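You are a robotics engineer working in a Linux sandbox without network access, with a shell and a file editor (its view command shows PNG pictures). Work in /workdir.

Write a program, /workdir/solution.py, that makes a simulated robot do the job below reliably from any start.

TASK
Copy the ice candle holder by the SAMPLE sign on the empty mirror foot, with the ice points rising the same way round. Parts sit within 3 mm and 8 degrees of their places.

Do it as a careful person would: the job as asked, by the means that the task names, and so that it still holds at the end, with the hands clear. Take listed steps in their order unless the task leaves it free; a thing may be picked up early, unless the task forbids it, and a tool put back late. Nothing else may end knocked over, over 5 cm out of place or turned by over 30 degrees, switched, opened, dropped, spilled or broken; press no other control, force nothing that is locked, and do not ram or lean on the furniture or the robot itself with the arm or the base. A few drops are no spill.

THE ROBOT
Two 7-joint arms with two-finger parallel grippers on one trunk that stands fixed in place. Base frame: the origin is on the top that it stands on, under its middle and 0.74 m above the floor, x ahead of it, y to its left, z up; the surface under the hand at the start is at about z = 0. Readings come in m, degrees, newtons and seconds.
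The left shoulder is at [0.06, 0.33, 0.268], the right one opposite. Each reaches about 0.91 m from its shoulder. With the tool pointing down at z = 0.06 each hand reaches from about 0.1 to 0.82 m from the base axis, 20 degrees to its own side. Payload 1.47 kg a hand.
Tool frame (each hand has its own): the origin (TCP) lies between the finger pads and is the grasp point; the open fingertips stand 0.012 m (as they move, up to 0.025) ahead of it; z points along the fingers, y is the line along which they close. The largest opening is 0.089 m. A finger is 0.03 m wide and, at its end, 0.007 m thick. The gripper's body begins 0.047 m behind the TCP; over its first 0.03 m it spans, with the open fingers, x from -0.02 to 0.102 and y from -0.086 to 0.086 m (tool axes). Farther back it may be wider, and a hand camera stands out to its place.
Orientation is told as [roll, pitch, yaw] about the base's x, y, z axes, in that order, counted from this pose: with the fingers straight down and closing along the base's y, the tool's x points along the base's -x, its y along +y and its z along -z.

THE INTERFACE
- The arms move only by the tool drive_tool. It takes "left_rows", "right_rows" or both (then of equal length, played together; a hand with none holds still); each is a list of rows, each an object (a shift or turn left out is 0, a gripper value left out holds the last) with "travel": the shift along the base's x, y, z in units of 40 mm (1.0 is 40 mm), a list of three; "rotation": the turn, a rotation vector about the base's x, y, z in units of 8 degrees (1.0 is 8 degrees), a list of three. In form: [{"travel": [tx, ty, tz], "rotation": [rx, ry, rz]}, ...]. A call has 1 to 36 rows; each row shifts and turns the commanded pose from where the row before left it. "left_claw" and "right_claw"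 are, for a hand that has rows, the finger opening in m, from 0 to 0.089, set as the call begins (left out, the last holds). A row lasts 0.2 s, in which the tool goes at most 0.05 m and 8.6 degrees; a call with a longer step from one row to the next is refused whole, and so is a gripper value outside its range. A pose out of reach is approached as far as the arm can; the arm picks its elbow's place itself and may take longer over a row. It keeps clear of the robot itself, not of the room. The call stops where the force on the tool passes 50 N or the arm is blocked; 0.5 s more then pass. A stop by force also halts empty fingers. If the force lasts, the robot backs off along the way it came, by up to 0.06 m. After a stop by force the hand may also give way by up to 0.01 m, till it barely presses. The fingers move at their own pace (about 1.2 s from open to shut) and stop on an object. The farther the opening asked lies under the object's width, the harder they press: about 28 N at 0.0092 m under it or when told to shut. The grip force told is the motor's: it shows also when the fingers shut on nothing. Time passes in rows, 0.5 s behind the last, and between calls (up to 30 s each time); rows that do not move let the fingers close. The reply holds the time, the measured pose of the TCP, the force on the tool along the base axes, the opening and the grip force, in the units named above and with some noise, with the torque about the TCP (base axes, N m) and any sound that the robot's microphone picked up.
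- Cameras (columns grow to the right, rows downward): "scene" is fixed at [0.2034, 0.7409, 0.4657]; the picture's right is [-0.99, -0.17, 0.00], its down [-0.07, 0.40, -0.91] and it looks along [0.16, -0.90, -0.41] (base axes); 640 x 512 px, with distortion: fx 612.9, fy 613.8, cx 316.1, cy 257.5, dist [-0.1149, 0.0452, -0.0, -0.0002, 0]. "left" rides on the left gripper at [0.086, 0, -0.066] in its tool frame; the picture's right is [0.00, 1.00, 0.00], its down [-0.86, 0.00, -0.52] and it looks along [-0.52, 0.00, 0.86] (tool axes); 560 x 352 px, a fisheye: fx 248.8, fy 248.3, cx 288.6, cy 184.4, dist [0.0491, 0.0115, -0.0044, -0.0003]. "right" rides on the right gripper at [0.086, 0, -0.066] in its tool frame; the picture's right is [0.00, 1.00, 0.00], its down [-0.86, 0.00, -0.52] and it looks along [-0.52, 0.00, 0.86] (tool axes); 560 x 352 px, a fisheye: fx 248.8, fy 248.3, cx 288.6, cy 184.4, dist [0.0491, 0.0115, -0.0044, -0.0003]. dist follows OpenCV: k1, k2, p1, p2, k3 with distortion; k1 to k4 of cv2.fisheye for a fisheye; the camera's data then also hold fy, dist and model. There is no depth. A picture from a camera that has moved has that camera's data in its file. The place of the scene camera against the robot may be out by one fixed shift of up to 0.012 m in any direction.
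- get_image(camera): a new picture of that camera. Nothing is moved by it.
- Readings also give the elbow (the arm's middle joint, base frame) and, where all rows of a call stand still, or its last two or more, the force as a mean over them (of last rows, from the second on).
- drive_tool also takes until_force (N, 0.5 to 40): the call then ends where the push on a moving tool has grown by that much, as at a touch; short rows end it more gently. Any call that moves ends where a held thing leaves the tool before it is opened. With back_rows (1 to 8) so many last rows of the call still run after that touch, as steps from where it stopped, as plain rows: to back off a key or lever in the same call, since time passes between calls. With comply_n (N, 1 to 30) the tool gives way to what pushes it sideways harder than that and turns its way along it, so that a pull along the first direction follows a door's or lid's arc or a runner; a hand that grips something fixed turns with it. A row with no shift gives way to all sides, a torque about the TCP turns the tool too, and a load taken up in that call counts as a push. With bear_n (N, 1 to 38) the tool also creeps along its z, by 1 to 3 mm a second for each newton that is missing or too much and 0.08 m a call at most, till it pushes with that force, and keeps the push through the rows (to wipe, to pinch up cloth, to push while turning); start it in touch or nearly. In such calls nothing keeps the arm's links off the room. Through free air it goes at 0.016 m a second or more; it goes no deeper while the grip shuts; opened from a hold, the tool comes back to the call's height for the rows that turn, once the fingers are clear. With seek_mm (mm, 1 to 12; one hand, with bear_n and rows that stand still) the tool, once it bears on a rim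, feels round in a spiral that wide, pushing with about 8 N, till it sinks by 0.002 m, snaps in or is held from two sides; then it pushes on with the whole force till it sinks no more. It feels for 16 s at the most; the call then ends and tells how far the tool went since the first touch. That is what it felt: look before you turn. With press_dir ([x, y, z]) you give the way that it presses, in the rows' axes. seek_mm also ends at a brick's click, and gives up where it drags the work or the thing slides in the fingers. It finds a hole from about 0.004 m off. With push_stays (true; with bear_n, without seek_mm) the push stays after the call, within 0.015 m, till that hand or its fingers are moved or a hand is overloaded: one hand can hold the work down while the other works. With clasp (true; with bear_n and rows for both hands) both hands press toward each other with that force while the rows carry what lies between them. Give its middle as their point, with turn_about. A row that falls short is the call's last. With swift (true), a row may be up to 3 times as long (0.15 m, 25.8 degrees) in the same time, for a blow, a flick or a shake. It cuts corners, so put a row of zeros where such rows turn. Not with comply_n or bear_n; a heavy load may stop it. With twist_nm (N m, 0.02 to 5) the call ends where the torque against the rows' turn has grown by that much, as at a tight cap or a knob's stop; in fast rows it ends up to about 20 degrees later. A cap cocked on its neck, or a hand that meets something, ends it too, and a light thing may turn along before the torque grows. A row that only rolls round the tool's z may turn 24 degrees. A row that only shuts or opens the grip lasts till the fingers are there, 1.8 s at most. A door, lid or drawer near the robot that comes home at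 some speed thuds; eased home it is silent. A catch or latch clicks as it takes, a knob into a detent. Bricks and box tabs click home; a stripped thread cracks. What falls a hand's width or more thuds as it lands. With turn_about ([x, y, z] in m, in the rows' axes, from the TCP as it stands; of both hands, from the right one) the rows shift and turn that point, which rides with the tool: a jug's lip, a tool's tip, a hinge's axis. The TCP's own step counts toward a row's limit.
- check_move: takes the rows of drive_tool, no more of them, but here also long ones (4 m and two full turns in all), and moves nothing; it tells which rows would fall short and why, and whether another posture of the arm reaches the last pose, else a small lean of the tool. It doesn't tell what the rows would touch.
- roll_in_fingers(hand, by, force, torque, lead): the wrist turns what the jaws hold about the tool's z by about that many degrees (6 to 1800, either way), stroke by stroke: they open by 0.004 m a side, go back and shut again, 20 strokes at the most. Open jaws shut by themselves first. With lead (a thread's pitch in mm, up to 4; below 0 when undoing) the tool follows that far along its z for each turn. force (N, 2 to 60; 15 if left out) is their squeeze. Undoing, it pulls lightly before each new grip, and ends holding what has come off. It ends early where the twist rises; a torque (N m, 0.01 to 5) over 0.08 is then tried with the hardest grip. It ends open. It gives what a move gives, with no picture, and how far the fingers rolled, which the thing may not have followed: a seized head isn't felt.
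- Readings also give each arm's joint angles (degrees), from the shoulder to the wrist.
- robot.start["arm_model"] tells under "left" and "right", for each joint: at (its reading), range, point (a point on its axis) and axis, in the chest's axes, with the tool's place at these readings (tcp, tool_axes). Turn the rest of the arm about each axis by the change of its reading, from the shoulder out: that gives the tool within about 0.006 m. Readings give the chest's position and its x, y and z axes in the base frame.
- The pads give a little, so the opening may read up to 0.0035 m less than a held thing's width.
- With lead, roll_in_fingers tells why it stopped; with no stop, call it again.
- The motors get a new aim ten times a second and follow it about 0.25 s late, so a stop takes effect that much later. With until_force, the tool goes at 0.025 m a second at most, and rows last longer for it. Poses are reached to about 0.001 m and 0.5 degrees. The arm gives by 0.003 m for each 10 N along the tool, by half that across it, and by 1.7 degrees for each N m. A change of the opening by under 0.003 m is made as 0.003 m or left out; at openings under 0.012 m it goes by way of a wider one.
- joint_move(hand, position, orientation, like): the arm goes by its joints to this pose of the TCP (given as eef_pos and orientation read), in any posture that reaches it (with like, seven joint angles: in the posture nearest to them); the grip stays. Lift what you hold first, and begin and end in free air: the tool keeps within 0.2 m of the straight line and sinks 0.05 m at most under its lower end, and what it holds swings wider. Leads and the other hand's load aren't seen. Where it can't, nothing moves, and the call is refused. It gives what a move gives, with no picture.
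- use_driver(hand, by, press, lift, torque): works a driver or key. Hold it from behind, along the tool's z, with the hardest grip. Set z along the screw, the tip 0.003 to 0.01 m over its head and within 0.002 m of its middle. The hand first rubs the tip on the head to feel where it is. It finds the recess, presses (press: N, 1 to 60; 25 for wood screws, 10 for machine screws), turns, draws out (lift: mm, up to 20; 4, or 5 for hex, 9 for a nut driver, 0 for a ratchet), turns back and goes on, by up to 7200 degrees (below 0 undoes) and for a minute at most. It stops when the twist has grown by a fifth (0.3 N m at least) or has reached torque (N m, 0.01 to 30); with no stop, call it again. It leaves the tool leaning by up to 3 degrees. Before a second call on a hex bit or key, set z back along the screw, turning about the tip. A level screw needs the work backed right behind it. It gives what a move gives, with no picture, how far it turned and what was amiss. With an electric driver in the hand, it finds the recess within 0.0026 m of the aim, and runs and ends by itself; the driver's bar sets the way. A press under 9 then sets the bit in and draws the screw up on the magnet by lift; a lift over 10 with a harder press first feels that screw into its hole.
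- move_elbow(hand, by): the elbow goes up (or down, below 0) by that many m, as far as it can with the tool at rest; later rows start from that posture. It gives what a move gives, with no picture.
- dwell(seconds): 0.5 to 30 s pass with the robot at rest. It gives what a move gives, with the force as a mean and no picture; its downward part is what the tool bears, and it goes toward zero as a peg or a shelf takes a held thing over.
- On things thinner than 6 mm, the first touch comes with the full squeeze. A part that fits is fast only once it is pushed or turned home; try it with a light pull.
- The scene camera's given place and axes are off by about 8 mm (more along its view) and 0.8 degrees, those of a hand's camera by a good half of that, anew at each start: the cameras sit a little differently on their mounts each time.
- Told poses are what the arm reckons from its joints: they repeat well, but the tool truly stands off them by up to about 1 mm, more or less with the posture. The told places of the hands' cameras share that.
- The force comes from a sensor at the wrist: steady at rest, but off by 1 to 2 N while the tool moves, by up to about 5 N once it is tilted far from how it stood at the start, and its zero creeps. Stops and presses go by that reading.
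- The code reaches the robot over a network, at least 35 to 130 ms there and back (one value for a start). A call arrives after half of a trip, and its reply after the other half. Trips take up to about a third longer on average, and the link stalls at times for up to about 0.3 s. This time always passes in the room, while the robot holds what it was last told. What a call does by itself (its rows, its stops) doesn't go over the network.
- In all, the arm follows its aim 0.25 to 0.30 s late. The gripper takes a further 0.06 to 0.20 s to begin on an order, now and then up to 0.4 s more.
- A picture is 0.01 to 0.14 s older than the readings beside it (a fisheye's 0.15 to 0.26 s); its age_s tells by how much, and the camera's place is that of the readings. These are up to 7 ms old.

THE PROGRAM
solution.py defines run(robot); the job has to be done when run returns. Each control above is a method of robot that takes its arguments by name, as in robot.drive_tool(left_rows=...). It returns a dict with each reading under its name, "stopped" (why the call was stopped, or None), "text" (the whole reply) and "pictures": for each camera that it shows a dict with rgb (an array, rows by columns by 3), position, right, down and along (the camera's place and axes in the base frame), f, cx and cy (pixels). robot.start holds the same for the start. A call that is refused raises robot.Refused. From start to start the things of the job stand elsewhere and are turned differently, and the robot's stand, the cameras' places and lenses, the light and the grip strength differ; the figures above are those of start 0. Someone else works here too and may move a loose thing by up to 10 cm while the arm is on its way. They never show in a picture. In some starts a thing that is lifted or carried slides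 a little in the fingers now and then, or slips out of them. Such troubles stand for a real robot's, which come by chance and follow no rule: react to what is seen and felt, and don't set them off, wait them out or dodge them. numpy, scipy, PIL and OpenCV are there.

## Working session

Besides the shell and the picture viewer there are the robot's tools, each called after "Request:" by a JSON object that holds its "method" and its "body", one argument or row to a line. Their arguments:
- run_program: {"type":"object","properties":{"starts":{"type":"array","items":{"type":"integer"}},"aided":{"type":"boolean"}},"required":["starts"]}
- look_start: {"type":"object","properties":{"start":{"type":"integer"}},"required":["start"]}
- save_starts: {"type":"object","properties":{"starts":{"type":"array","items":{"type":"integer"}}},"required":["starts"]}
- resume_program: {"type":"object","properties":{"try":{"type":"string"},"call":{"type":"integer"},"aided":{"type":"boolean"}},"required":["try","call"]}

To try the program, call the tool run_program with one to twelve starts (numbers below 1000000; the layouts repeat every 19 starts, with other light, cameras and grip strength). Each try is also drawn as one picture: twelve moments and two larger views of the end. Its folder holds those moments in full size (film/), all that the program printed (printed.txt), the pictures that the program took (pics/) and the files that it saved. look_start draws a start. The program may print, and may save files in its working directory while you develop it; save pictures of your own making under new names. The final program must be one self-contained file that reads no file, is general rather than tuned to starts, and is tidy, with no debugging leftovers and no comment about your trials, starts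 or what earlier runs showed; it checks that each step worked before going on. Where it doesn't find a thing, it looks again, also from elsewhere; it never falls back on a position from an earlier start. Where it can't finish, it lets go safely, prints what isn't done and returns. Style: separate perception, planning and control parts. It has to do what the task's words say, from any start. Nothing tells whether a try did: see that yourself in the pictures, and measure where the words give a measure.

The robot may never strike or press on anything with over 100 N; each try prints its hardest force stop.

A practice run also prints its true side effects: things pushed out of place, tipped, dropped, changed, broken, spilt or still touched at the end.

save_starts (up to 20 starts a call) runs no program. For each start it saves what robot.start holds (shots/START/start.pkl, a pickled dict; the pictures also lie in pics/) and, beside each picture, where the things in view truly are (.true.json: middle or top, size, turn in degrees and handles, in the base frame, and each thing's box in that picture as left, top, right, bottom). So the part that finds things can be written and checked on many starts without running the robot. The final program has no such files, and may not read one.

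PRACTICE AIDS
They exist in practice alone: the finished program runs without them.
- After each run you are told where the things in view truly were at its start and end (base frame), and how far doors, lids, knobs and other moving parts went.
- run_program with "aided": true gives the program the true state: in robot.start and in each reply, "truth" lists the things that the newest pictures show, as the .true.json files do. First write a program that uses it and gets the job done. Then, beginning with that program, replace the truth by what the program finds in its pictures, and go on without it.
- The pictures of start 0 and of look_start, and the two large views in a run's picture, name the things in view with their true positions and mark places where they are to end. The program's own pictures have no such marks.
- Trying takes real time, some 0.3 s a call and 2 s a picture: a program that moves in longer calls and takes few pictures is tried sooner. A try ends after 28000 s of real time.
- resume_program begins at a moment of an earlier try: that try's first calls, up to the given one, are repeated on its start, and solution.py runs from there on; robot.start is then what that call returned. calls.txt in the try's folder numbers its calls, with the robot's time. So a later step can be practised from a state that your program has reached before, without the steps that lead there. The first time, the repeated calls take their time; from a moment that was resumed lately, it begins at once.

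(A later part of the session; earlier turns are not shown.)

View /workdir/v/a.png

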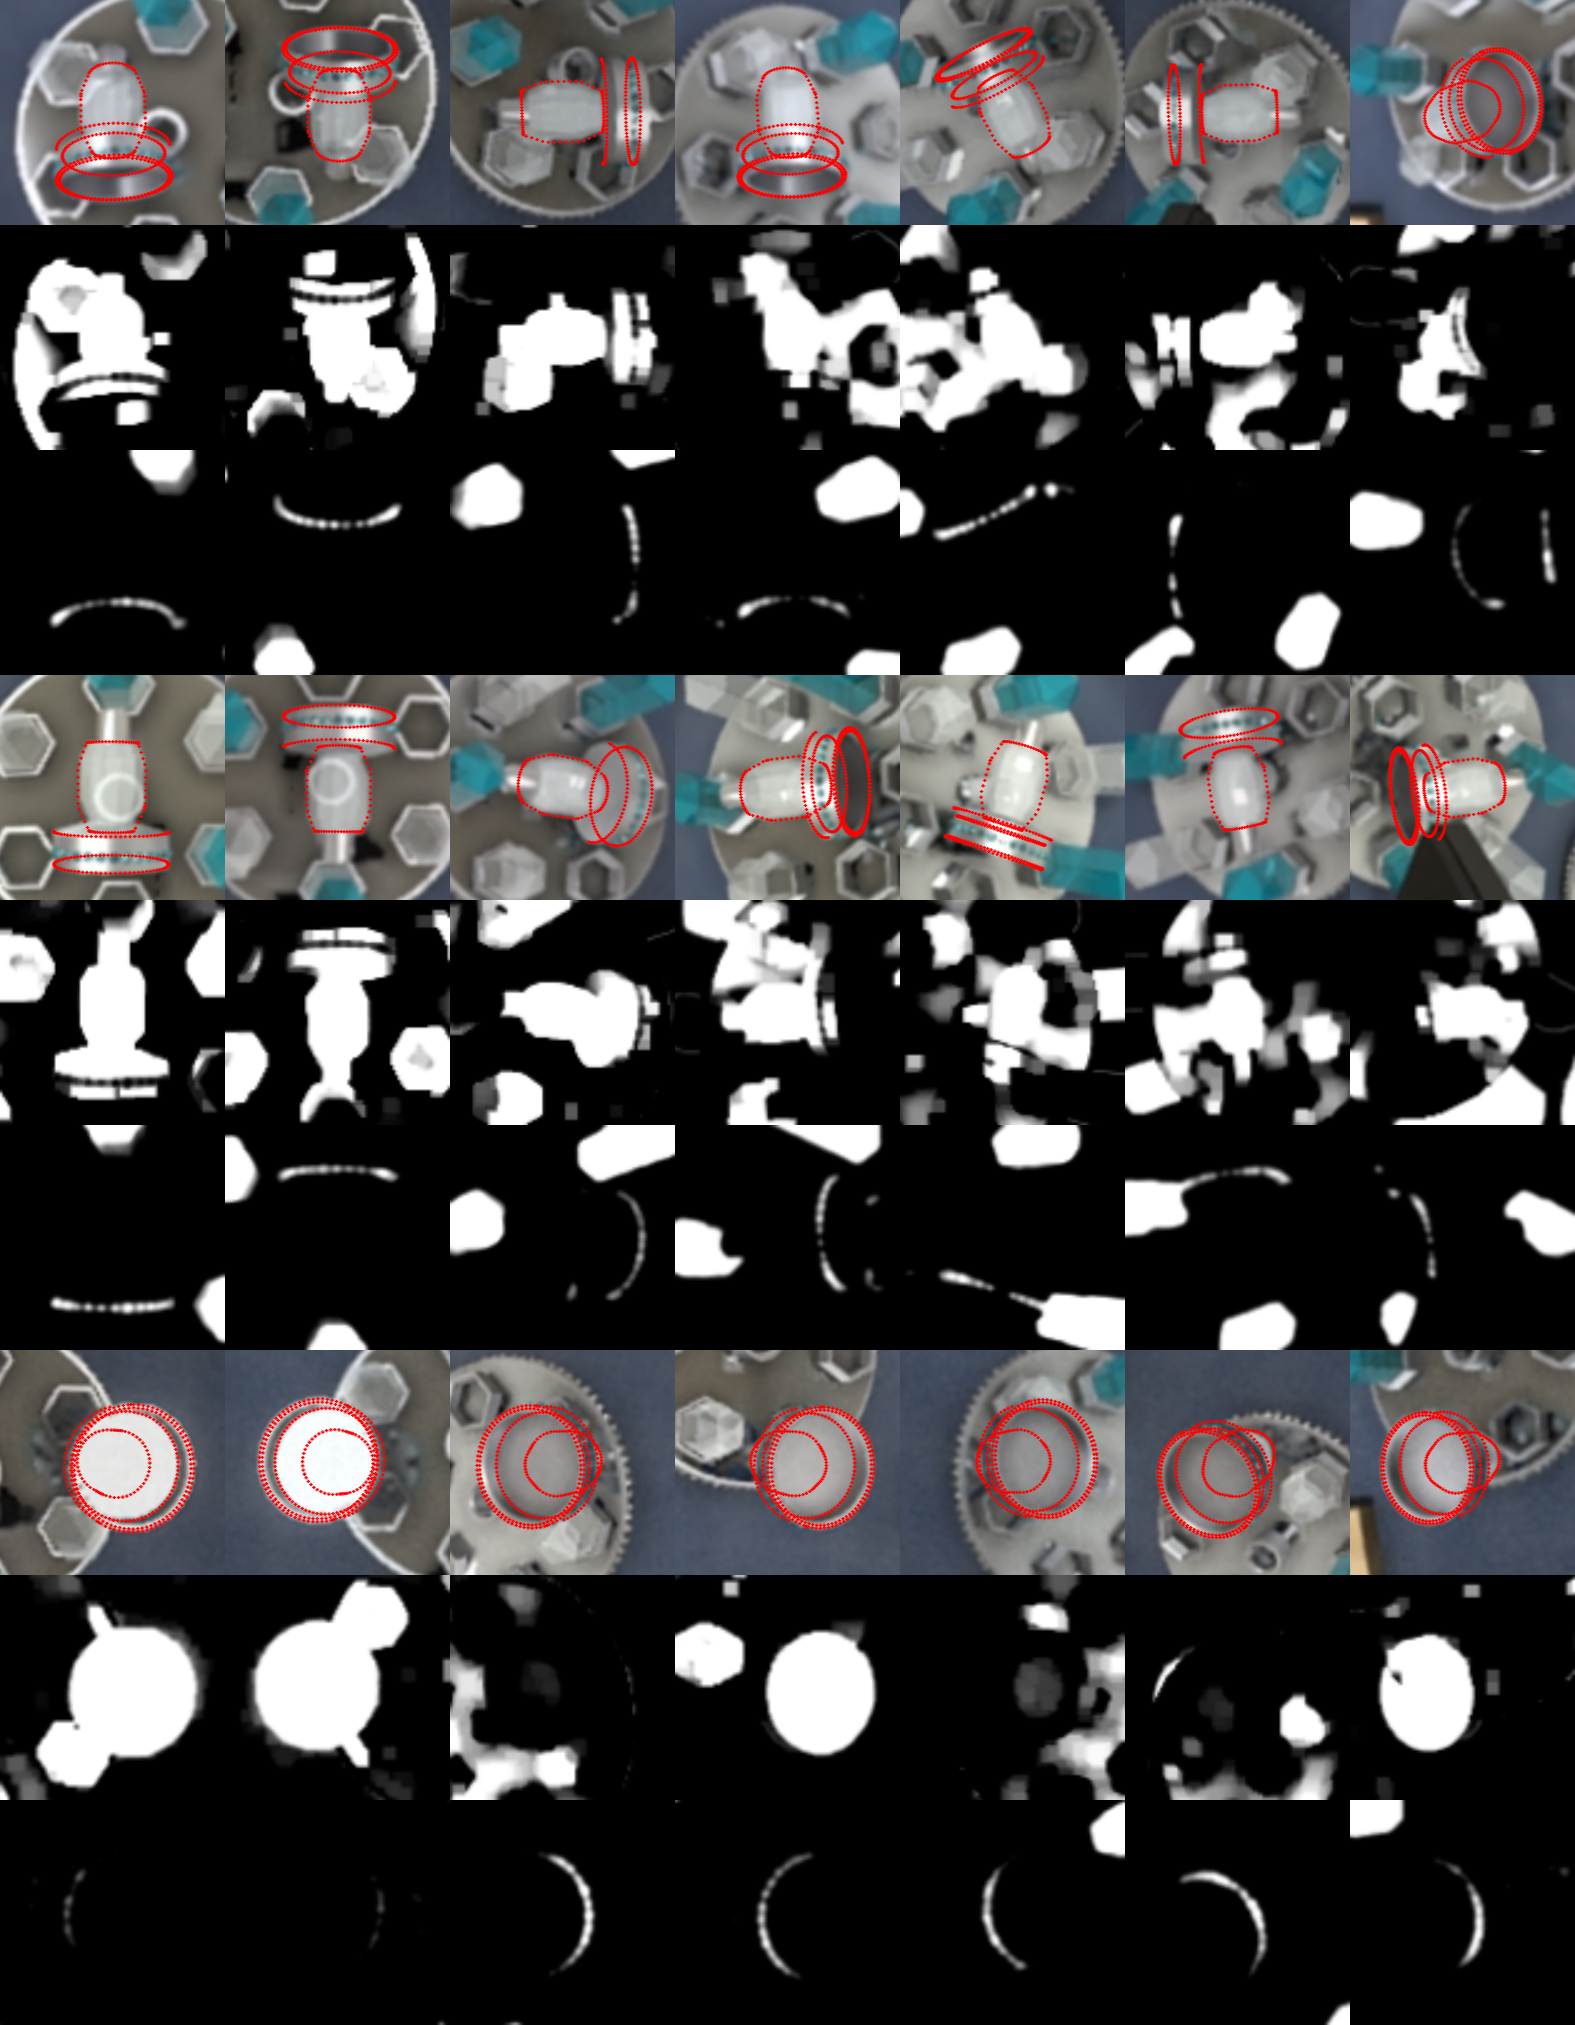

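```bash
cd /workdir/dev && python3 final.py; cmp /workdir/solution.py /workdir/backup/final_v1.py && echo same; wc -l /workdir/src/*.py /workdir/solution.py; ls /workdir /workdir/dev
```

```text
UNUSED LOCAL vote total
UNUSED LOCAL __init__ share
2140 lines
same
   389 /workdir/src/10_models.py
   800 /workdir/src/20_perception.py
   477 /workdir/src/30_planning.py
   345 /workdir/src/40_control.py
   160 /workdir/src/50_job.py
  2140 /workdir/solution.py
  4311 total
/workdir:
backup
dev
pics
runs
shots
solution.py
src
start0
v

/workdir/dev:
base.py
built.py
core0.py
data.py
debug_tail.py
ed.py
final.py
lg.py
lib.py
mk.sh
mont.py
p.sh
pk.sh
so.py
so2.py
sv.py
t1.py
t10.py
t11.py
t12.py
t13.py
t14.py
t15.py
t16.py
t17.py
t18.py
t19.py
t2.py
t20.py
t21.py
t22.py
t23.py
t24.py
t25.py
t25b.py
t26.py
t27.py
t28.py
t29.py
t3.py
t30.py
t31.py
t32.py
t33.py
t34.py
t35.py
t36.py
t37.py
t38.py
t39.py
t4.py
t40.py
t41.py
t42.py
t43.py
t44.py
t45.py
t46.py
t47.py
t48.py
t49.py
t5.py
t50.py
t51.py
t52.py
t53.py
t6.py
t7.py
t8.py
t9.py
x1.py
x2.py
x3.py
x4.py
x5.py
```

```bash
cd /workdir/src && cat 10_models.py && sed -n 1,420p 20_*.py
```

```text
"""Copy the sample ice candle holder onto the empty mirror foot.

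The file has five parts: models (geometry of the parts and of the hand), perception,
planning, control, and the job that ties them together.
Lengths are in metres and angles in radians; a pose is a 4 x 4 matrix in the base frame.
"""
from collections import Counter
from contextlib import suppress
from dataclasses import dataclass, replace
from itertools import product

import cv2
import numpy as np
from scipy import ndimage
from scipy.optimize import least_squares
from scipy.spatial import cKDTree
from scipy.spatial.transform import Rotation

# ======================================================================================
# Models
# ======================================================================================

DEG = np.pi / 180
SIXTH = np.pi / 3
X, Y, Z = np.eye(3)
HANDS = ("left", "right")
SIDE = {"left": 1, "right": -1}
OTHER = {"left": "right", "right": "left"}

# The board and the blocks on it
BOARD_TOP = 0.008
RACK_SIZE = (0.17, 0.05, 0.015)
RACK_FLOOR = 0.004
RACK_POCKETS = (-0.06, 0.0, 0.06)
STAND_SIZE = (0.06, 0.06, 0.02)
SIGN_SIZE = (0.072, 0.032, 0.028)

# The ice points
POINT_WIDTH = 0.020
POINT_RADIUS = POINT_WIDTH / np.sqrt(3)
POINT_TIP = 0.012
POINT_LENGTHS = (0.042, 0.054, 0.066, 0.078, 0.090, 0.102)
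POINT_COLOURS = ("clear", "teal") * 3

# The mirror foot, with six sockets round a tube
FOOT_RADIUS = 0.068
MIRROR_TOP = 0.0105
SOCKET_RING = 0.048
SOCKET_TOP = 0.0202
TUBE_TOP = 0.0245

# The candle cup
CUP_HEIGHT = 0.061
PEG_LENGTH = 0.013
BOWL_RADIUS = 0.0228
BOWL_BORE = 0.0205
BOWL_BOTTOM = 0.0476
BOWL_FLOOR = 0.0505

# The tea light
LIGHT_RADIUS = 0.019
WAX_RADIUS = 0.018
LIGHT_BODY = 0.018
LIGHT_HEIGHT = 0.039

# The robot
WIDEST = 0.089
PAD_HALF = 0.015
CAMERA_PLACE = np.array([0.086, 0, -0.066])
TOOL_DOWN = np.diag([-1.0, 1.0, -1.0])
COLUMN_RADIUS = 0.066
UPPER_ARM = 0.298
FOREARM = 0.351
FOREARM_KINK = 12.75 * DEG
WRIST_BACK = 0.247
WRIST_OFFSET = 0.076
WRIST_RADIUS = 0.08


class Trouble(Exception):
    """A step did not work; the message tells why."""


def note(*values):
    pass


def unit(v):
    return v / (np.linalg.norm(v, axis=-1, keepdims=True) + 1e-12)


def wrap(angle, period=2 * np.pi):
    return (angle + period / 2) % period - period / 2


def turn(vector):
    return Rotation.from_rotvec(vector).as_matrix()


def turn_vector(matrix):
    return Rotation.from_matrix(matrix).as_rotvec()


def turn_between(a, b):
    """The rotation vector of the shortest turn that takes direction a to direction b."""
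    axis = np.cross(a, b)
    return unit(axis) * np.arctan2(np.linalg.norm(axis), a @ b)


def pose_of(position=(0, 0, 0), rotation=np.eye(3)):
    position, rotation = np.asarray(position, float), np.asarray(rotation, float)
    pose = np.zeros(np.broadcast_shapes(position.shape[:-1], rotation.shape[:-2]) + (4, 4))
    pose[..., :3, :3], pose[..., :3, 3], pose[..., 3, 3] = rotation, position, 1
    return pose


def upright(position, yaw=0.0):
    return pose_of(position, turn(yaw * Z))


def inverse(pose):
    return pose_of(-pose[:3, :3].T @ pose[:3, 3], pose[:3, :3].T)


def to_world(pose, points):
    return np.asarray(points) @ pose[:3, :3].T + pose[:3, 3]


def to_local(pose, points):
    return (np.asarray(points) - pose[:3, 3]) @ pose[:3, :3]


def shifted(pose, shift):
    return pose_of(pose[:3, 3] + shift, pose[:3, :3])


def nudged(pose, change, frame):
    """The pose after a shift and a turn (six numbers, or rows of six) given in a frame."""
    change = np.asarray(change, float)
    return frame @ pose_of(change[..., :3], turn(change[..., 3:])) @ inverse(frame) @ pose


def yaw_of(pose):
    return np.arctan2(pose[1, 0], pose[0, 0])


def tilt_of(pose):
    return np.arccos(np.clip(pose[2, 2], -1, 1))


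def flat_distance(a, b):
    return np.linalg.norm(np.asarray(a)[..., :2] - np.asarray(b)[..., :2], axis=-1)


def circle(radius, height, sides):
    """Corners of a regular polygon that has a flat facing along x."""
    angle = (np.arange(sides) - 0.5) * 2 * np.pi / sides
    return np.column_stack([radius * np.cos(angle), radius * np.sin(angle), np.full(sides, height)])


def pieces(start, end, step=0.006):
    """Cut segments of equal length into short ones: middles, half vectors, parent index."""
    count = max(1, round(np.linalg.norm(end[0] - start[0]) / step))
    share = ((np.arange(count) + 0.5) / count)[None, :, None]
    middle = start[:, None] * (1 - share) + end[:, None] * share
    parent = np.repeat(np.arange(len(start)), count)
    return middle.reshape(-1, 3), (end - start)[parent] / (2 * count), parent


SMOOTH, CREASE, RIDGE, BEHIND_GLASS = range(4)


@dataclass
class Edges:
    """Short pieces of a model's edges, each with the normals of the two faces at it.

    A SMOOTH edge shows only as outline, a CREASE also as a step in shade, a RIDGE is a narrow rim
    that shows as a bright line, and an edge BEHIND_GLASS shows through its own body.
    """
    middle: np.ndarray
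    half: np.ndarray
    normals: np.ndarray
    kind: np.ndarray

    @classmethod
    def between(cls, start, end, first, second, kind):
        middle, half, parent = pieces(start, end)
        return cls(middle, half, np.stack([first, second], 1)[parent], np.full(len(parent), kind))

    @classmethod
    def loop(cls, corners, kind, facing=Z):
        """A closed line on a surface that faces a given way."""
        normals = np.broadcast_to(facing, corners.shape)
        return cls.between(corners, np.roll(corners, -1, 0), normals, normals, kind)

    @classmethod
    def joined(cls, groups):
        return cls(*(np.concatenate(arrays) for arrays in zip(*(vars(g).values() for g in groups))))

    @classmethod
    def lathe(cls, profile, sides, rings=CREASE):
        """The edges of a convex body with this profile of (radius, height), bottom first."""
        corners = [circle(radius, height, sides) for radius, height in profile]
        along = np.roll(circle(1, 0, sides), -1, 0) - circle(1, 0, sides)
        walls = [unit(np.cross(along, high - low)) for low, high in zip(corners, corners[1:])]
        faces = [np.tile(-Z, (sides, 1)), *walls, np.tile(Z, (sides, 1))]
        groups = [cls.between(ring, np.roll(ring, -1, 0), faces[i], faces[i + 1], rings)
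                  for i, ring in enumerate(corners) if profile[i][0] > 0]
        groups += [cls.between(low, high, wall, np.roll(wall, 1, 0), CREASE if sides == 6 else SMOOTH)
                   for low, high, wall in zip(corners, corners[1:], walls)]
        return cls.joined(groups)


class Shape:
    """A body round its z axis, with its origin in the middle of its bottom.

    bands are the ranges of heights by which it can be held, the main one first; hollow is the radius and floor of
    a recess; underside holds the edges that show when it is upside down, if those differ.
    """

    def __init__(self, profile, sides, edges, bands=(), hollow=(0, np.inf), underside=None):
        self.radii, self.heights = np.array(profile).T
        self.sides, self.bands, self.hollow = sides, bands, hollow
        self.edges, self.underside = edges, underside or edges
        self.length, self.radius = self.heights[-1], self.radii.max()
        self.centre = Z * self.length / 2
        self.surface = self._surface()

    @property
    def flip(self):
        """The move that turns the body end for end and leaves its main band in place."""
        return pose_of(sum(self.bands[0]) * Z, turn(np.pi * Y))

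    def radius_at(self, height):
        return np.interp(height, self.heights, self.radii)

    def grip_heights(self, step):
        return np.concatenate([np.arange(low + step / 2, high, step) for low, high in self.bands])

    def edges_in(self, pose):
        return self.edges if tilt_of(pose) < 125 * DEG else self.underside

    def _surface(self, step=0.003):
        outline = np.column_stack([np.r_[0, self.radii, 0], np.r_[0, self.heights, self.length]])
        points = []
        for low, high in zip(outline, outline[1:]):
            for radius, height in np.linspace(low, high, int(np.linalg.norm(high - low) / step) + 1, False):
                ring = circle(radius, height, self.sides)
                points.append(ring)
                if self.sides == 6:
                    points.append(pieces(ring, np.roll(ring, -1, 0))[0])
        return np.vstack(points)

    def depth(self, points, filled=False):
        """About how deep points (in the body's frame) lie inside it, or in its filled recess; below zero outside."""
        x, y, z = np.moveaxis(points, -1, 0)
        distance = np.hypot(x, y)
        if self.sides == 6:
            distance = distance * np.cos(wrap(np.arctan2(y, x), SIXTH)) / np.cos(SIXTH / 2)
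        sideways = self.radius_at(z) - distance
        from_recess = np.inf if filled else np.maximum(distance - self.hollow[0], self.hollow[1] - z)
        return np.minimum(np.minimum(sideways, from_recess), np.minimum(z, self.length - z))


def point_shape(length):
    """A six-sided glass shaft with a blunt tip; the edges of its base are broken."""
    shoulder, base = (POINT_RADIUS, length - POINT_TIP), circle(POINT_RADIUS, 0.0007, 6)
    edges = Edges.joined([Edges.lathe([(POINT_RADIUS, 0.0007), shoulder, (0, length + 0.0013)], 6),
                          Edges.loop(base, BEHIND_GLASS, -unit((base + np.roll(base, -1, 0)) * [1, 1, 0]))])
    return Shape([(POINT_RADIUS, 0), shoulder, (0.0011, length)], 6, edges, [(0, length - POINT_TIP)])


def cup_shape():
    """A glass stem on a peg under a metal bowl, of which only the side that faces up gives an outline."""
    peg = [(0.006, 0), (0.006, PEG_LENGTH - 1e-4)]
    stem = [(0.010, PEG_LENGTH), (0.0132, 0.0225), (0.0132, 0.038), (0.009, BOWL_BOTTOM - 1e-4)]
    bowl = [(BOWL_RADIUS, BOWL_BOTTOM), (BOWL_RADIUS, BOWL_BOTTOM + 0.0005),
            (BOWL_RADIUS, CUP_HEIGHT - 0.0005), (BOWL_RADIUS, CUP_HEIGHT)]
    edges = Edges.joined([Edges.lathe(stem, 24, SMOOTH), Edges.lathe(bowl[2:], 40, SMOOTH),
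                          Edges.loop(circle((BOWL_RADIUS + BOWL_BORE) / 2, CUP_HEIGHT, 40), RIDGE),
                          Edges.loop(circle(BOWL_BORE, BOWL_FLOOR, 40), CREASE),
                          Edges.loop(circle(BOWL_RADIUS, BOWL_BOTTOM, 40), CREASE, circle(1, 0, 40))])
    underside = Edges.joined([Edges.lathe(peg, 12, SMOOTH), Edges.lathe(stem, 24, SMOOTH),
                              Edges.lathe(bowl[:2], 40, SMOOTH)])
    bands = [(BOWL_BOTTOM, CUP_HEIGHT), (stem[1][1], stem[2][1])]
    return Shape([*peg, *stem, *bowl[::3]], 32, edges, bands, (BOWL_BORE, BOWL_FLOOR), underside)


def light_shape():
    flame = [(0.002, LIGHT_BODY + 1e-4), (0.004, 0.027), (0, LIGHT_HEIGHT)]
    profile = [(LIGHT_RADIUS, 0), (LIGHT_RADIUS, LIGHT_BODY), *flame]
    edges = Edges.lathe([(LIGHT_RADIUS, 0), (WAX_RADIUS, LIGHT_BODY)], 32)
    return Shape(profile, 32, edges, [(0, LIGHT_BODY)])


def socket_pose(index):
    """Where a seated ice point stands, in the foot's frame."""
    return upright(turn(index * SIXTH * Z) @ [SOCKET_RING, 0, MIRROR_TOP], index * SIXTH)


def foot_shape():
    rim = circle(0.012 / np.cos(SIXTH / 2), SOCKET_TOP - MIRROR_TOP, 6)
    loops = [to_world(socket_pose(i), rim) for i in range(6)]
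    loops += [circle(0.0086, TUBE_TOP, 16), circle(0.0662, MIRROR_TOP, 60)]
    edges = Edges.joined([Edges.loop(corners, RIDGE) for corners in loops])
    profile = [(FOOT_RADIUS, 0), (FOOT_RADIUS, MIRROR_TOP), (0.061, SOCKET_TOP),
               (0.011, SOCKET_TOP + 1e-4), (0.010, TUBE_TOP)]
    return Shape(profile, 72, edges)


@dataclass(eq=False)
class Thing:
    """A thing of the job; its pose is None as long as its place is not known."""
    name: str
    shape: Shape
    colour: str
    pose: np.ndarray = None
    seat: np.ndarray = None
    seat_depth: float = 0.0
    seated: bool = False

    @property
    def centre(self):
        return to_world(self.pose, self.shape.centre)

    @property
    def surface(self):
        return to_world(self.pose, self.shape.surface)

    @property
    def is_point(self):
        return self.shape.sides == 6


@dataclass
class Block:
    """A box that stands on the board or the table."""
    pose: np.ndarray
    size: tuple

    def covers(self, points, margin=0.0):
        flat = (np.asarray(points)[..., :2] - self.pose[:2, 3]) @ self.pose[:2, :2]
        return np.all(np.abs(flat) < np.array(self.size[:2]) / 2 + margin, axis=-1)

    @property
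    def top_corners(self):
        signs = np.array([[1, 1, 2], [-1, 1, 2], [-1, -1, 2], [1, -1, 2]])
        return to_world(self.pose, signs * self.size / 2)

    @property
    def surface(self):
        axes = [np.linspace(-0.5, 0.5, int(side / 0.004) + 2) for side in self.size]
        grid = np.stack(np.meshgrid(*axes), -1).reshape(-1, 3)
        outer = (np.abs(grid[:, :2]).max(1) > 0.499) | (grid[:, 2] > 0.499)
        return to_world(self.pose, (grid[outer] + Z / 2) * self.size)


def finger_reach(opening):
    """How far the fingertips stand ahead of the TCP; they swing forward as they close."""
    return np.sqrt(0.055 ** 2 - (0.0355 - (WIDEST - opening) / 2) ** 2) - 0.030


def pad_frame(opening):
    """The middle of the pads' grip, in the tool frame."""
    return pose_of((finger_reach(opening) - 0.008) * Z)


def hand_boxes(opening):
    """The hand as boxes (low corner, high corner) in the tool frame: the pads, the rest of the fingers, the body."""
    finger = np.array([[[-0.016, 0.000, -0.045], [0.016, 0.007, 0.000]],
                       [[-0.010, 0.000, -0.045], [0.010, 0.012, -0.008]],
                       [[-0.016, 0.000, -0.058], [0.016, 0.018, -0.038]],
                       [[-0.016, -0.008, -0.076], [0.016, 0.034, -0.052]],
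                       [[-0.012, 0.000, -0.110], [0.012, 0.043, -0.066]]])
    finger = finger + [0, opening / 2, finger_reach(opening)]
    fingers = np.stack([finger, np.sort(finger * [1, -1, 1], axis=1)], 1).reshape(-1, 2, 3)
    body = [[[-0.022, -0.054, -0.077], [0.026, 0.054, -0.047]],
            [[-0.040, -0.054, -0.160], [0.040, 0.054, -0.072]],
            [[-0.058, -0.020, -0.125], [0.000, 0.020, -0.075]],
            [[0.070, -0.016, -0.100], [0.116, 0.016, -0.056]],
            [[0.030, -0.008, -0.130], [0.090, 0.008, -0.078]],
            [[-0.052, -0.056, -0.290], [0.052, 0.056, -0.150]]]
    return np.vstack([fingers, body])


# So many of the first boxes make up the pads, and the whole fingers.
PAD_BOXES, FINGER_BOXES = 6, 10


# ======================================================================================
# Perception
# ======================================================================================

def ramp(value, low, high):
    return np.clip((value - low) / (high - low), 0, 1).astype(np.float32)


def sample(image, pixels):
    """Read an image between its pixels; zero outside."""
    flat = np.asarray(pixels, np.float32).reshape(-1, 2)
    padded = np.pad(flat, ((0, 256 - len(flat) % 256), (0, 0))).reshape(-1, 256, 2)
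< truncated lines 402-518 >
...and how many see them."""
    sums = np.zeros((len(names) + 1,) + points.shape[:-1], np.float32)
    for view in views:
        pixels = view.project(points).astype(np.float32)
        for total, mask in zip(sums, [view.masks[name] for name in names] + [1]):
            total += sample(mask * view.valid, pixels)
    return dict(zip(names, sums / np.maximum(sums[-1], 1))), sums[-1]


def best_peaks(response, offsets, reach):
    """In each row the offset and the height of the best peak; near ones are preferred."""
    left, middle, right = response[:, :-2], response[:, 1:-1], response[:, 2:]
    merit = middle * ((middle > left) & (middle >= right)) * np.exp(-(offsets[1:-1] / reach) ** 2)
    at = np.arange(len(merit)), merit.argmax(1)
    bend = np.minimum(left[at] - 2 * middle[at] + right[at], -1e-9)
    between = np.clip((left[at] - right[at]) / (2 * bend), -1, 1) * (offsets[1] - offsets[0])
    return offsets[1:-1][at[1]] + between, middle[at] * (merit[at] > 0)


# ---- the board, and the cameras' mounts from its edges --------------------------------

CELL = 0.004
GRID = np.stack(np.meshgrid(np.arange(0.02, 0.70, CELL), np.arange(-0.58, 0.56, CELL),
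                            np.arange(0.002, 0.13, CELL), indexing="ij"), -1)


def layer(height):
    return round((height - GRID[0, 0, 0, 2]) / CELL)


def find_board(views):
    share, seen = vote(views, GRID[:, :, layer(BOARD_TOP)], ["board"])
    labels, count = ndimage.label(ndimage.binary_opening((share["board"] > 0.5) & (seen > 1.5)))
    if not count:
        raise Trouble("the blue board is not in sight")
    cells = GRID[:, :, 0, :2][labels == np.bincount(labels[labels > 0]).argmax()]
    centre, size, angle = cv2.minAreaRect(np.float32(cells))
    return Block(upright([*centre, 0], angle * DEG), (*size, BOARD_TOP))


def calibrate(views, board):
    """Fit the cameras' mounts and the board so that its edges agree in all views."""
    cameras = list(dict.fromkeys(view.camera for view in views))
    shares = [np.linspace(0.03, 0.97, int(board.size[i % 2] / 0.013))[:, None] for i in range(4)]

    def board_from(values):
        return Block(upright([*values[:2], 0], values[2]), (*values[3:5], BOARD_TOP))

    def outline(values):
        corners = board_from(values).top_corners
        sides = list(zip(corners, np.roll(corners, -1, 0) - corners, shares))
        return (np.vstack([start + way * share for start, way, share in sides]),
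                np.vstack([unit(way) * 0.005 + 0 * share for _, way, share in sides]))

    def correction(values, view):
        return values[5:].reshape(-1, 6)[cameras.index(view.camera)]

    def sight(view, values, reach):
        offsets = np.arange(-reach - 3, reach + 3.1, 0.5)
        place, normal, colours, good = view.profiles(*outline(values), offsets)
        warmth = (colours[..., 0] - colours[..., 2]) / (colours.mean((1, 2))[:, None] + 10)
        shift, height = best_peaks(warmth[:, 4:-8] - warmth[:, 8:-4], offsets[6:-6], 2 * reach)
        found = place + shift[:, None] * normal
        good &= (height > 0.08) & (sample(view.masks["board"], found + 4 * normal) > 0.8)
        good &= sample(view.masks["wood"], found - 4 * normal) > 0.8
        return good, found[good], normal[good]

    def errors(values, sights):
        middle = outline(values)[0]
        misses = [((view.project(middle[good], correction(values, view)) - found) * normal).sum(1)
                  for view, (good, found, normal) in zip(views, sights)]
        return np.concatenate(misses + [values[5:] / 0.03])

    values = np.r_[board.pose[:2, 3], yaw_of(board.pose), board.size[:2],
                   np.ravel([camera.correction for camera in cameras])]
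    for reach in (14, 7, 3, 2):
        sights = [sight(view, values, reach) for view in views]
        values = least_squares(errors, values, args=(sights,), loss="cauchy", f_scale=reach / 5, x_scale=1e-3).x
        for view in views:
            view.camera.correction = correction(values, view)
    misses = errors(values, sights)
    if len(misses) < 20 * len(views) or np.median(np.abs(misses)) > 0.6:
        raise Trouble("the pictures of the board do not agree")
    for view in views:
        view.classify()
    return board_from(values)


# ---- fitting a model to the pictures ---------------------------------------------------

def hidden(points, eye, bodies):
    """Which points have one of the bodies (shape, pose, margin) between them and the eye."""
    rays = points[:, None] + np.r_[0.003:0.03:0.0015, 0.03:0.16:0.004][:, None] * unit(eye - points)[:, None]
    covered = np.zeros(len(points), bool)
    for shape, pose, margin in bodies:
        covered |= (shape.depth(to_local(pose, rays)) > -margin).any(1)
    return covered


def sight_edges(view, shape, pose, reach, screens):
    """Look across a model's edges for their images: model points, places, normals, weights."""
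    edges = shape.edges_in(pose)
    facing = np.einsum("nfk,nk->nf", edges.normals, unit(to_local(pose, view.eye) - edges.middle))
    outline = (facing.min(1) <= 0) & (facing.max(1) > 0)
    shown = outline | ((facing.min(1) > 0.2) & (edges.kind != SMOOTH))
    bodies = [(thing.shape, thing.pose, 0.0015) for thing in screens]
    if BEHIND_GLASS not in edges.kind:
        bodies.append((shape, pose, -0.0005))
    shown[shown] = ~hidden(to_world(pose, edges.middle[shown]), view.eye, bodies)
    middle, half = to_world(pose, edges.middle[shown]), edges.half[shown] @ pose[:3, :3].T
    distance = np.linalg.norm(to_world(pose, shape.centre) - view.eye)
    wide = int(np.clip(round(2 * 0.0022 * view.focus[0] / distance), 4, 9))
    offsets = np.arange(-2 * reach - wide - 1, 2 * reach + wide + 2) / 2
    place, normal, colours, good = view.profiles(middle, half, offsets)
    colours = colours / (colours.mean((1, 2), keepdims=True) + 10)
    red, green, blue = np.moveaxis(colours, -1, 0)
    light = colours.mean(2)
    channels = np.dstack([light, 1.5 * (red - blue), 1.5 * (green - (red + blue) / 2)])

    def moved(values, by):
        return values[:, wide + by:values.shape[1] - wide + by]

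    step = np.linalg.norm(moved(channels, 2) - moved(channels, -2), axis=2)
    broad = ndimage.gaussian_filter1d(light, wide / 4, axis=1)
    rise, fall = moved(broad, 0) - moved(broad, -wide), moved(broad, 0) - moved(broad, wide)
    ridge = np.sqrt(np.maximum(rise, 0) * np.maximum(fall, 0))
    is_ridge = edges.kind[shown] == RIDGE
    shift, height = best_peaks(np.where(is_ridge[:, None], ridge, step), offsets[wide:-wide], reach)
    weight = ramp(height, 0.03, 0.15) * np.where(outline[shown] | is_ridge, 1, 0.5)
    return edges.middle[shown][good], (place + shift[:, None] * normal)[good], normal[good], weight[good]


@dataclass
class Fit:
    """A fitted pose, the share of the edge pieces in sight that agree with it, and their number."""
    pose: np.ndarray
    agreement: float
    pieces_seen: int


def fit_edges(shape, pose, views, leeway, frame=None, screens=(), reaches=(4, 3, 2, 2)):
    """Move a model until its edges lie on those in the pictures.

    leeway tells how far the pose may be off along and about the axes of the frame.
    """
    frame = pose_of(pose[:3, 3]) if frame is None else frame
    stiffness = np.diag(1 / (np.asarray(leeway) + 1e-6) ** 2)
    change, probes = np.zeros(6), np.vstack([np.zeros(6), 1e-5 * np.eye(6)])
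    for reach in reaches:
        poses = nudged(pose, change + probes, frame)
        rows, weights = [np.zeros((0, len(probes)))], [np.zeros(0)]
        for view in views:
            points, found, normal, weight = sight_edges(view, shape, poses[0], reach, screens)
            placed = np.stack([to_world(each, points) for each in poses])
            rows.append(((view.project(placed) - found) * normal).sum(2).T)
            weights.append(weight)
        rows, weights = np.vstack(rows), np.concatenate(weights)
        miss, slope, step = rows[:, 0], (rows[:, 1:] - rows[:, :1]) / 1e-5, np.zeros(6)
        for _ in range(8):
            trust = weights / (1 + ((miss + slope @ step) / (0.3 * reach)) ** 2)
            firmness = slope.T @ (trust[:, None] * slope) + stiffness
            step = -np.linalg.solve(firmness, slope.T @ (trust * miss) + stiffness @ change)
        change += step
    agreement = np.sum(weights * (np.abs(miss + slope @ step) < 0.8)) / max(len(weights), 20)
    return Fit(nudged(pose, change, frame), agreement, len(weights))


def outline_scores(thing, poses, views):
    """For each pose, how well the outline parts the thing's colour from the rest (up to 1).

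    The ends of a point tell its length and count double; its glassy base fades into the ground.
    """
    edges, total, count = thing.shape.edges_in(poses[0]), np.zeros(len(poses)), np.zeros(len(poses))
    outward = edges.normals.sum(1)
    lever = np.einsum("nfk,nk->nf", edges.normals, edges.middle)
    for view in views:
        eyes = np.einsum("pkj,pk->pj", poses[:, :3, :3], view.eye - poses[:, :3, 3])
        facing = np.einsum("nfk,pk->pnf", edges.normals, eyes, optimize=True) > lever
        which, edge = np.nonzero(facing[..., 0] != facing[..., 1])
        middle, half, out = (np.einsum("njk,nk->nj", poses[which, :3, :3], vectors[edge])
                             for vectors in (edges.middle, edges.half, outward))
        middle += poses[which, :3, 3]
        ray = middle - view.eye
        across = np.cross(unit(ray), half)
        weight = np.linalg.norm(across, axis=1)
        gap = 2.0 * np.linalg.norm(ray, axis=1) / view.focus[0] * np.sign((across * out).sum(1))
        across = unit(across) * gap[:, None]
        pixels = view.project(np.stack([middle - across, middle + across]))
        weight *= sample(view.valid, pixels).min(0)
        if thing.is_point:
            weight *= np.where(poses[which, 2, 2] > 0.7, ramp(edges.middle[edge, 2], 0.006, 0.022), 1)
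            weight *= np.where(np.abs(edges.normals[edge, :, 2]).max(1) > 0.1, 2, 1)
        inside, outside = sample(view.masks[thing.colour], pixels)
        total += np.bincount(which, weight * (inside - outside), len(poses))
        count += np.bincount(which, weight, len(poses))
    return total / np.maximum(count, 0.03)


def climb(thing, pose, views, leeway, frame=None, rounds=7):
    """Search round a pose for the one whose outline fits best: that pose and its score."""
    frame = pose_of(to_world(pose, thing.shape.centre), pose[:3, :3]) if frame is None else frame
    random = np.random.default_rng(0)
    mean, spread = np.zeros(6), np.asarray(leeway, float)
    best = mean
    for _ in range(rounds):
        changes = np.vstack([best, mean, mean + spread * random.normal(size=(46, 6))])
        scores = outline_scores(thing, nudged(pose, changes, frame), views)
        elite = changes[np.argsort(-scores)[:8]]
        best, mean, spread = elite[0], elite.mean(0), 0.35 * spread + 0.6 * elite.std(0)
    return nudged(pose, best, frame), scores.max()


def nearest_views(views, point, count):
    seeing = [view for view in views if view.sees(point[None])[0]]
    return sorted(seeing, key=lambda view: np.linalg.norm(view.eye - point))[:count]


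def fit_foot(foot, pose, views, screens=(), any_yaw=False):
    """Fit a foot to its bright rims, trying all turns of it if asked to."""
    leeway = (0.004, 0.004, 0, 0, 0, 0.1)
    if any_yaw:
        starts = [pose @ upright((0, 0, 0), yaw) for yaw in np.arange(-25, 35, 10) * DEG]
        fits = [fit_edges(foot.shape, start, views, leeway, None, screens, (6, 4, 3)) for start in starts]
        pose = max(fits, key=lambda fit: fit.agreement).pose
    return fit_edges(foot.shape, pose, views, leeway, None, screens)


# ---- finding things in the whole scene -------------------------------------------------

class Hull:
    """The room above the table, carved by several views: where do all of them show a colour?"""

    def __init__(self, views):
        self.views = views
        self.share, self.seen = vote(views, GRID, ["solid", "clear", "teal", "candle", "purple", "wood"])
        for share in self.share.values():
            share *= self.seen > 1.9

    def read(self, name, points):
        index = np.rint((points - GRID[0, 0, 0]) / CELL).astype(int)
        return self.share[name][tuple(np.moveaxis(np.clip(index, 0, np.array(GRID.shape[:3]) - 1), -1, 0))]


def match_block(evidence, size):
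    """The place where a box of this size covers most of the evidence and leaves least round it."""
    reach = np.arange(-26, 27) * CELL
    cells = np.stack(np.meshgrid(reach, reach, indexing="ij"), -1)
    best = (-np.inf, None)
    for yaw in np.arange(0, 180, 2) * DEG:
        outside = (np.abs(cells @ turn(yaw * Z)[:2, :2]) - np.array(size[:2]) / 2).max(-1)
        inner = ramp(-outside, -CELL / 2, CELL / 2)
        kernel = (2 * inner - ramp(-outside, -0.010, -0.006)) / inner.sum()
        score = cv2.resize(cv2.filter2D(evidence, -1, kernel), None, fx=4, fy=4, interpolation=cv2.INTER_CUBIC)
        if score.max() > best[0]:
            at = (np.array(np.unravel_index(score.argmax(), score.shape)) - 1.5) / 4
            best = (score.max(), Block(upright([*(GRID[0, 0, 0, :2] + at * CELL), BOARD_TOP], yaw), size))
    return best[1] if best[0] > 0.35 else None


def find_discs(hull, free):
    """The middles of the two mirror feet; the one that carries more comes last."""
    reach = np.arange(-22, 23) * CELL
    radius = np.hypot(*np.meshgrid(reach, reach))
    inner, outer = radius < FOOT_RADIUS, (radius > FOOT_RADIUS + CELL) & (radius < FOOT_RADIUS + 4 * CELL)
    score = cv2.filter2D(hull.share["solid"][:, :, layer(BOARD_TOP + MIRROR_TOP)] * free, -1,
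                         inner / inner.sum() - outer / outer.sum())
    discs = []
    for _ in range(2):
        if score.max() < 0.5:
            raise Trouble("the two mirror feet are not both in sight")
        centre = np.r_[GRID[:, :, 0, :2][np.unravel_index(score.argmax(), score.shape)], BOARD_TOP]
        distance = flat_distance(GRID[:, :, 0], centre)
        discs.append((np.sum(hull.share["teal"][distance < FOOT_RADIUS] > 0.6), centre))
        score[distance < 1.8 * FOOT_RADIUS] = 0
    return [centre for _, centre in sorted(discs, key=lambda disc: disc[0])]


def read_sample(hull, centre, points):
    """How the sample is built: the bearing of its shortest point and the way round (+1 or -1)."""
    bearings = np.arange(0, 360, 2) * DEG
    views, best = nearest_views(hull.views, centre + 0.06 * Z, 8), {}
    for way in (1, -1):
        scores = sum(outline_scores(point, np.array([upright(centre, bearing) @ socket_pose(way * rank)
                                                     for bearing in bearings]), views)
                     for rank, point in enumerate(points))
        best[way] = (scores.max(), bearings[scores.argmax()])
    way = max(best, key=best.get)
    if best[way][0] < 1.08 * best[-way][0]:
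        raise Trouble("the order of the sample's points is not clear")
    return best[way][1], way
```

```bash
cd /workdir/src && sed -n 8,135p 20_perception.py
```

```text
def sample(image, pixels):
    """Read an image between its pixels; zero outside."""
    flat = np.asarray(pixels, np.float32).reshape(-1, 2)
    padded = np.pad(flat, ((0, 256 - len(flat) % 256), (0, 0))).reshape(-1, 256, 2)
    values = cv2.remap(image, padded, None, cv2.INTER_LINEAR).reshape(-1, *image.shape[2:])
    return values[:len(flat)].reshape(pixels.shape[:-1] + image.shape[2:])


class Camera:
    """What is learnt of a hand camera: the error of its mount and its colour cast."""

    def __init__(self):
        self.correction = np.zeros(6)
        self.board_tint, self.wood_tint = np.array([-0.32, -0.035]), np.array([0.43, 0.06])
        self.mounts = []

    def steady_tool(self, told, tool):
        """The tool's pose from the camera's, which is told more finely."""
        self.mounts.append(inverse(told) @ tool)
        mounts = np.array(self.mounts)
        return told @ pose_of(np.median(mounts[:, :3, 3], axis=0),
                              Rotation.from_matrix(mounts[:, :3, :3]).mean().as_matrix())

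    def learn_tints(self, views):
        """Find the tints of the table and the board; a colour cast shifts both alike."""
        tints = np.vstack([view.tint[view.valid > 0][::7] for view in views])

        def commonest_near(tint):
            for _ in range(4):
                distance = np.abs(tints - tint).max(1)
                tint = np.median(tints[distance < distance.min() + 0.2], axis=0)
            return tint

        wood = commonest_near(self.wood_tint)
        self.board_tint, self.wood_tint = commonest_near(self.board_tint + wood - self.wood_tint), wood
        for view in views:
            view.classify()


class View:
    """One picture of a hand camera, with its geometry and its colour classes."""

    def __init__(self, picture, camera, tool, opening):
        axes = Rotation.from_matrix(np.column_stack([picture[k] for k in ("right", "down", "along")]))
        self.told = pose_of(picture["position"], axes.as_matrix())
        self.camera, self.tool, self.opening = camera, camera.steady_tool(self.told, tool), opening
        self.focus = np.array([picture["f"], picture.get("fy", picture["f"])])
        self.middle = np.array([picture["cx"], picture["cy"]])
        self.bend = np.r_[np.asarray(picture["dist"], float)[3::-1], 1]
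        self.rgb = cv2.GaussianBlur(np.asarray(picture["rgb"], np.float32), (0, 0), 0.6)
        red, green, blue = np.moveaxis(np.log(self.rgb + 4), -1, 0)
        self.tint = np.dstack([red - blue, green - (red + blue) / 2])
        self.classify()

    def pose(self, correction=None):
        correction = self.camera.correction if correction is None else correction
        return self.told @ pose_of(correction[:3], turn(correction[3:]))

    @property
    def eye(self):
        return to_world(self.told, self.camera.correction[:3])

    def project(self, points, correction=None):
        local = to_local(self.pose(correction), points)
        off_axis = np.hypot(local[..., 0], local[..., 1]) + 1e-12
        angle = np.minimum(np.arctan2(off_axis, local[..., 2]), 1.6)
        scale = angle * np.polyval(self.bend, angle * angle) / off_axis
        return local[..., :2] * scale[..., None] * self.focus + self.middle

    def classify(self):
        """Soft masks by colour. Glass, mirror and white lie between the board's and the wood's tint."""
        board, wood = self.camera.board_tint, self.camera.wood_tint
        tint = self.tint - (board + wood) / 2
        warmth = tint[..., 0] / ((wood[0] - board[0]) / 2)
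        green = cv2.GaussianBlur(tint[..., 1] - warmth * (wood[1] - board[1]) / 2, (0, 0), 0.7)
        teal, purple = ramp(green, 0.04, 0.16), ramp(-green, 0.06, 0.16)
        plain = 1 - np.maximum(teal, purple)
        grey = ramp(-np.abs(warmth), -0.85, -0.5)
        solid = cv2.morphologyEx(np.maximum(grey, 1 - plain), cv2.MORPH_OPEN, np.ones((5, 5)))
        self.masks = {"solid": solid, "clear": solid * plain, "teal": teal,
                      "candle": solid * (1 - teal), "purple": purple,
                      "wood": ramp(warmth, 0.0, 0.5) * plain, "board": ramp(-warmth, 0.3, 0.7) * plain}
        self.valid = self._valid()

    def _valid(self):
        """The pixels inside the lens's circle that the hand does not hide."""
        light = cv2.GaussianBlur(self.rgb.max(2), (0, 0), 1.5)
        labels, _ = ndimage.label(light < 14)
        corners = labels[[0, 0, -1, -1], [0, -1, 0, -1]]
        valid = np.uint8(~np.isin(labels, corners[corners > 0]))
        for box in hand_boxes(self.opening)[:FINGER_BOXES + 1]:
            points = np.array(list(product(*np.linspace(*box, 3).T)))
            cv2.fillConvexPoly(valid, cv2.convexHull(np.int32(self.project(to_world(self.tool, points)))), 0)
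        return cv2.erode(valid, np.ones((7, 7)), borderValue=0).astype(np.float32)

    def discount_mirror(self, foot_pose):
        """Take the bare mirror out of the parts' masks; glass and wax before it show lighter than it does."""
        rim = self.project(to_world(foot_pose, circle(FOOT_RADIUS + 0.004, MIRROR_TOP, 36)))
        disc = cv2.fillPoly(np.zeros_like(self.valid), [np.int32(rim)], 1)
        light, mirror = self.rgb.mean(2), disc * self.valid * (self.masks["solid"] - self.masks["teal"]) > 0.5
        if mirror.any():
            pale = cv2.morphologyEx(ramp(light / np.median(light[mirror]), 1.0, 1.2), cv2.MORPH_OPEN, np.ones((5, 5)))
            kept = np.maximum.reduce([pale, 1 - disc, self.masks["purple"]])
            self.masks.update({name: np.minimum(self.masks[name], kept) for name in ("clear", "candle")})

    def sees(self, points):
        return sample(self.valid, self.project(points)) > 0.99

    def profiles(self, middle, half, offsets):
        """Colours across pieces of edges, averaged along each: places, normals, colours, in sight."""
        place = self.project(middle)
        along = self.project(middle + half) - place
        normal = unit(along[:, ::-1] * [1, -1])
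        across = place[:, None] + offsets[:, None] * normal[:, None]
        pixels = across[:, :, None] + np.linspace(-0.7, 0.7, 5)[:, None] * along[:, None, None]
        in_sight = sample(self.valid, across).min(1) > 0.99
        return place, normal, sample(self.rgb, pixels).mean(2), in_sight


def vote(views, points, names):
    """For each mask, the share of the views in which the points fall on it; and how many see them."""
    sums = np.zeros((len(names) + 1,) + points.shape[:-1], np.float32)
    for view in views:
        pixels = view.project(points).astype(np.float32)
        for total, mask in zip(sums, [view.masks[name] for name in names] + [1]):
            total += sample(mask * view.valid, pixels)
    return dict(zip(names, sums / np.maximum(sums[-1], 1))), sums[-1]
```

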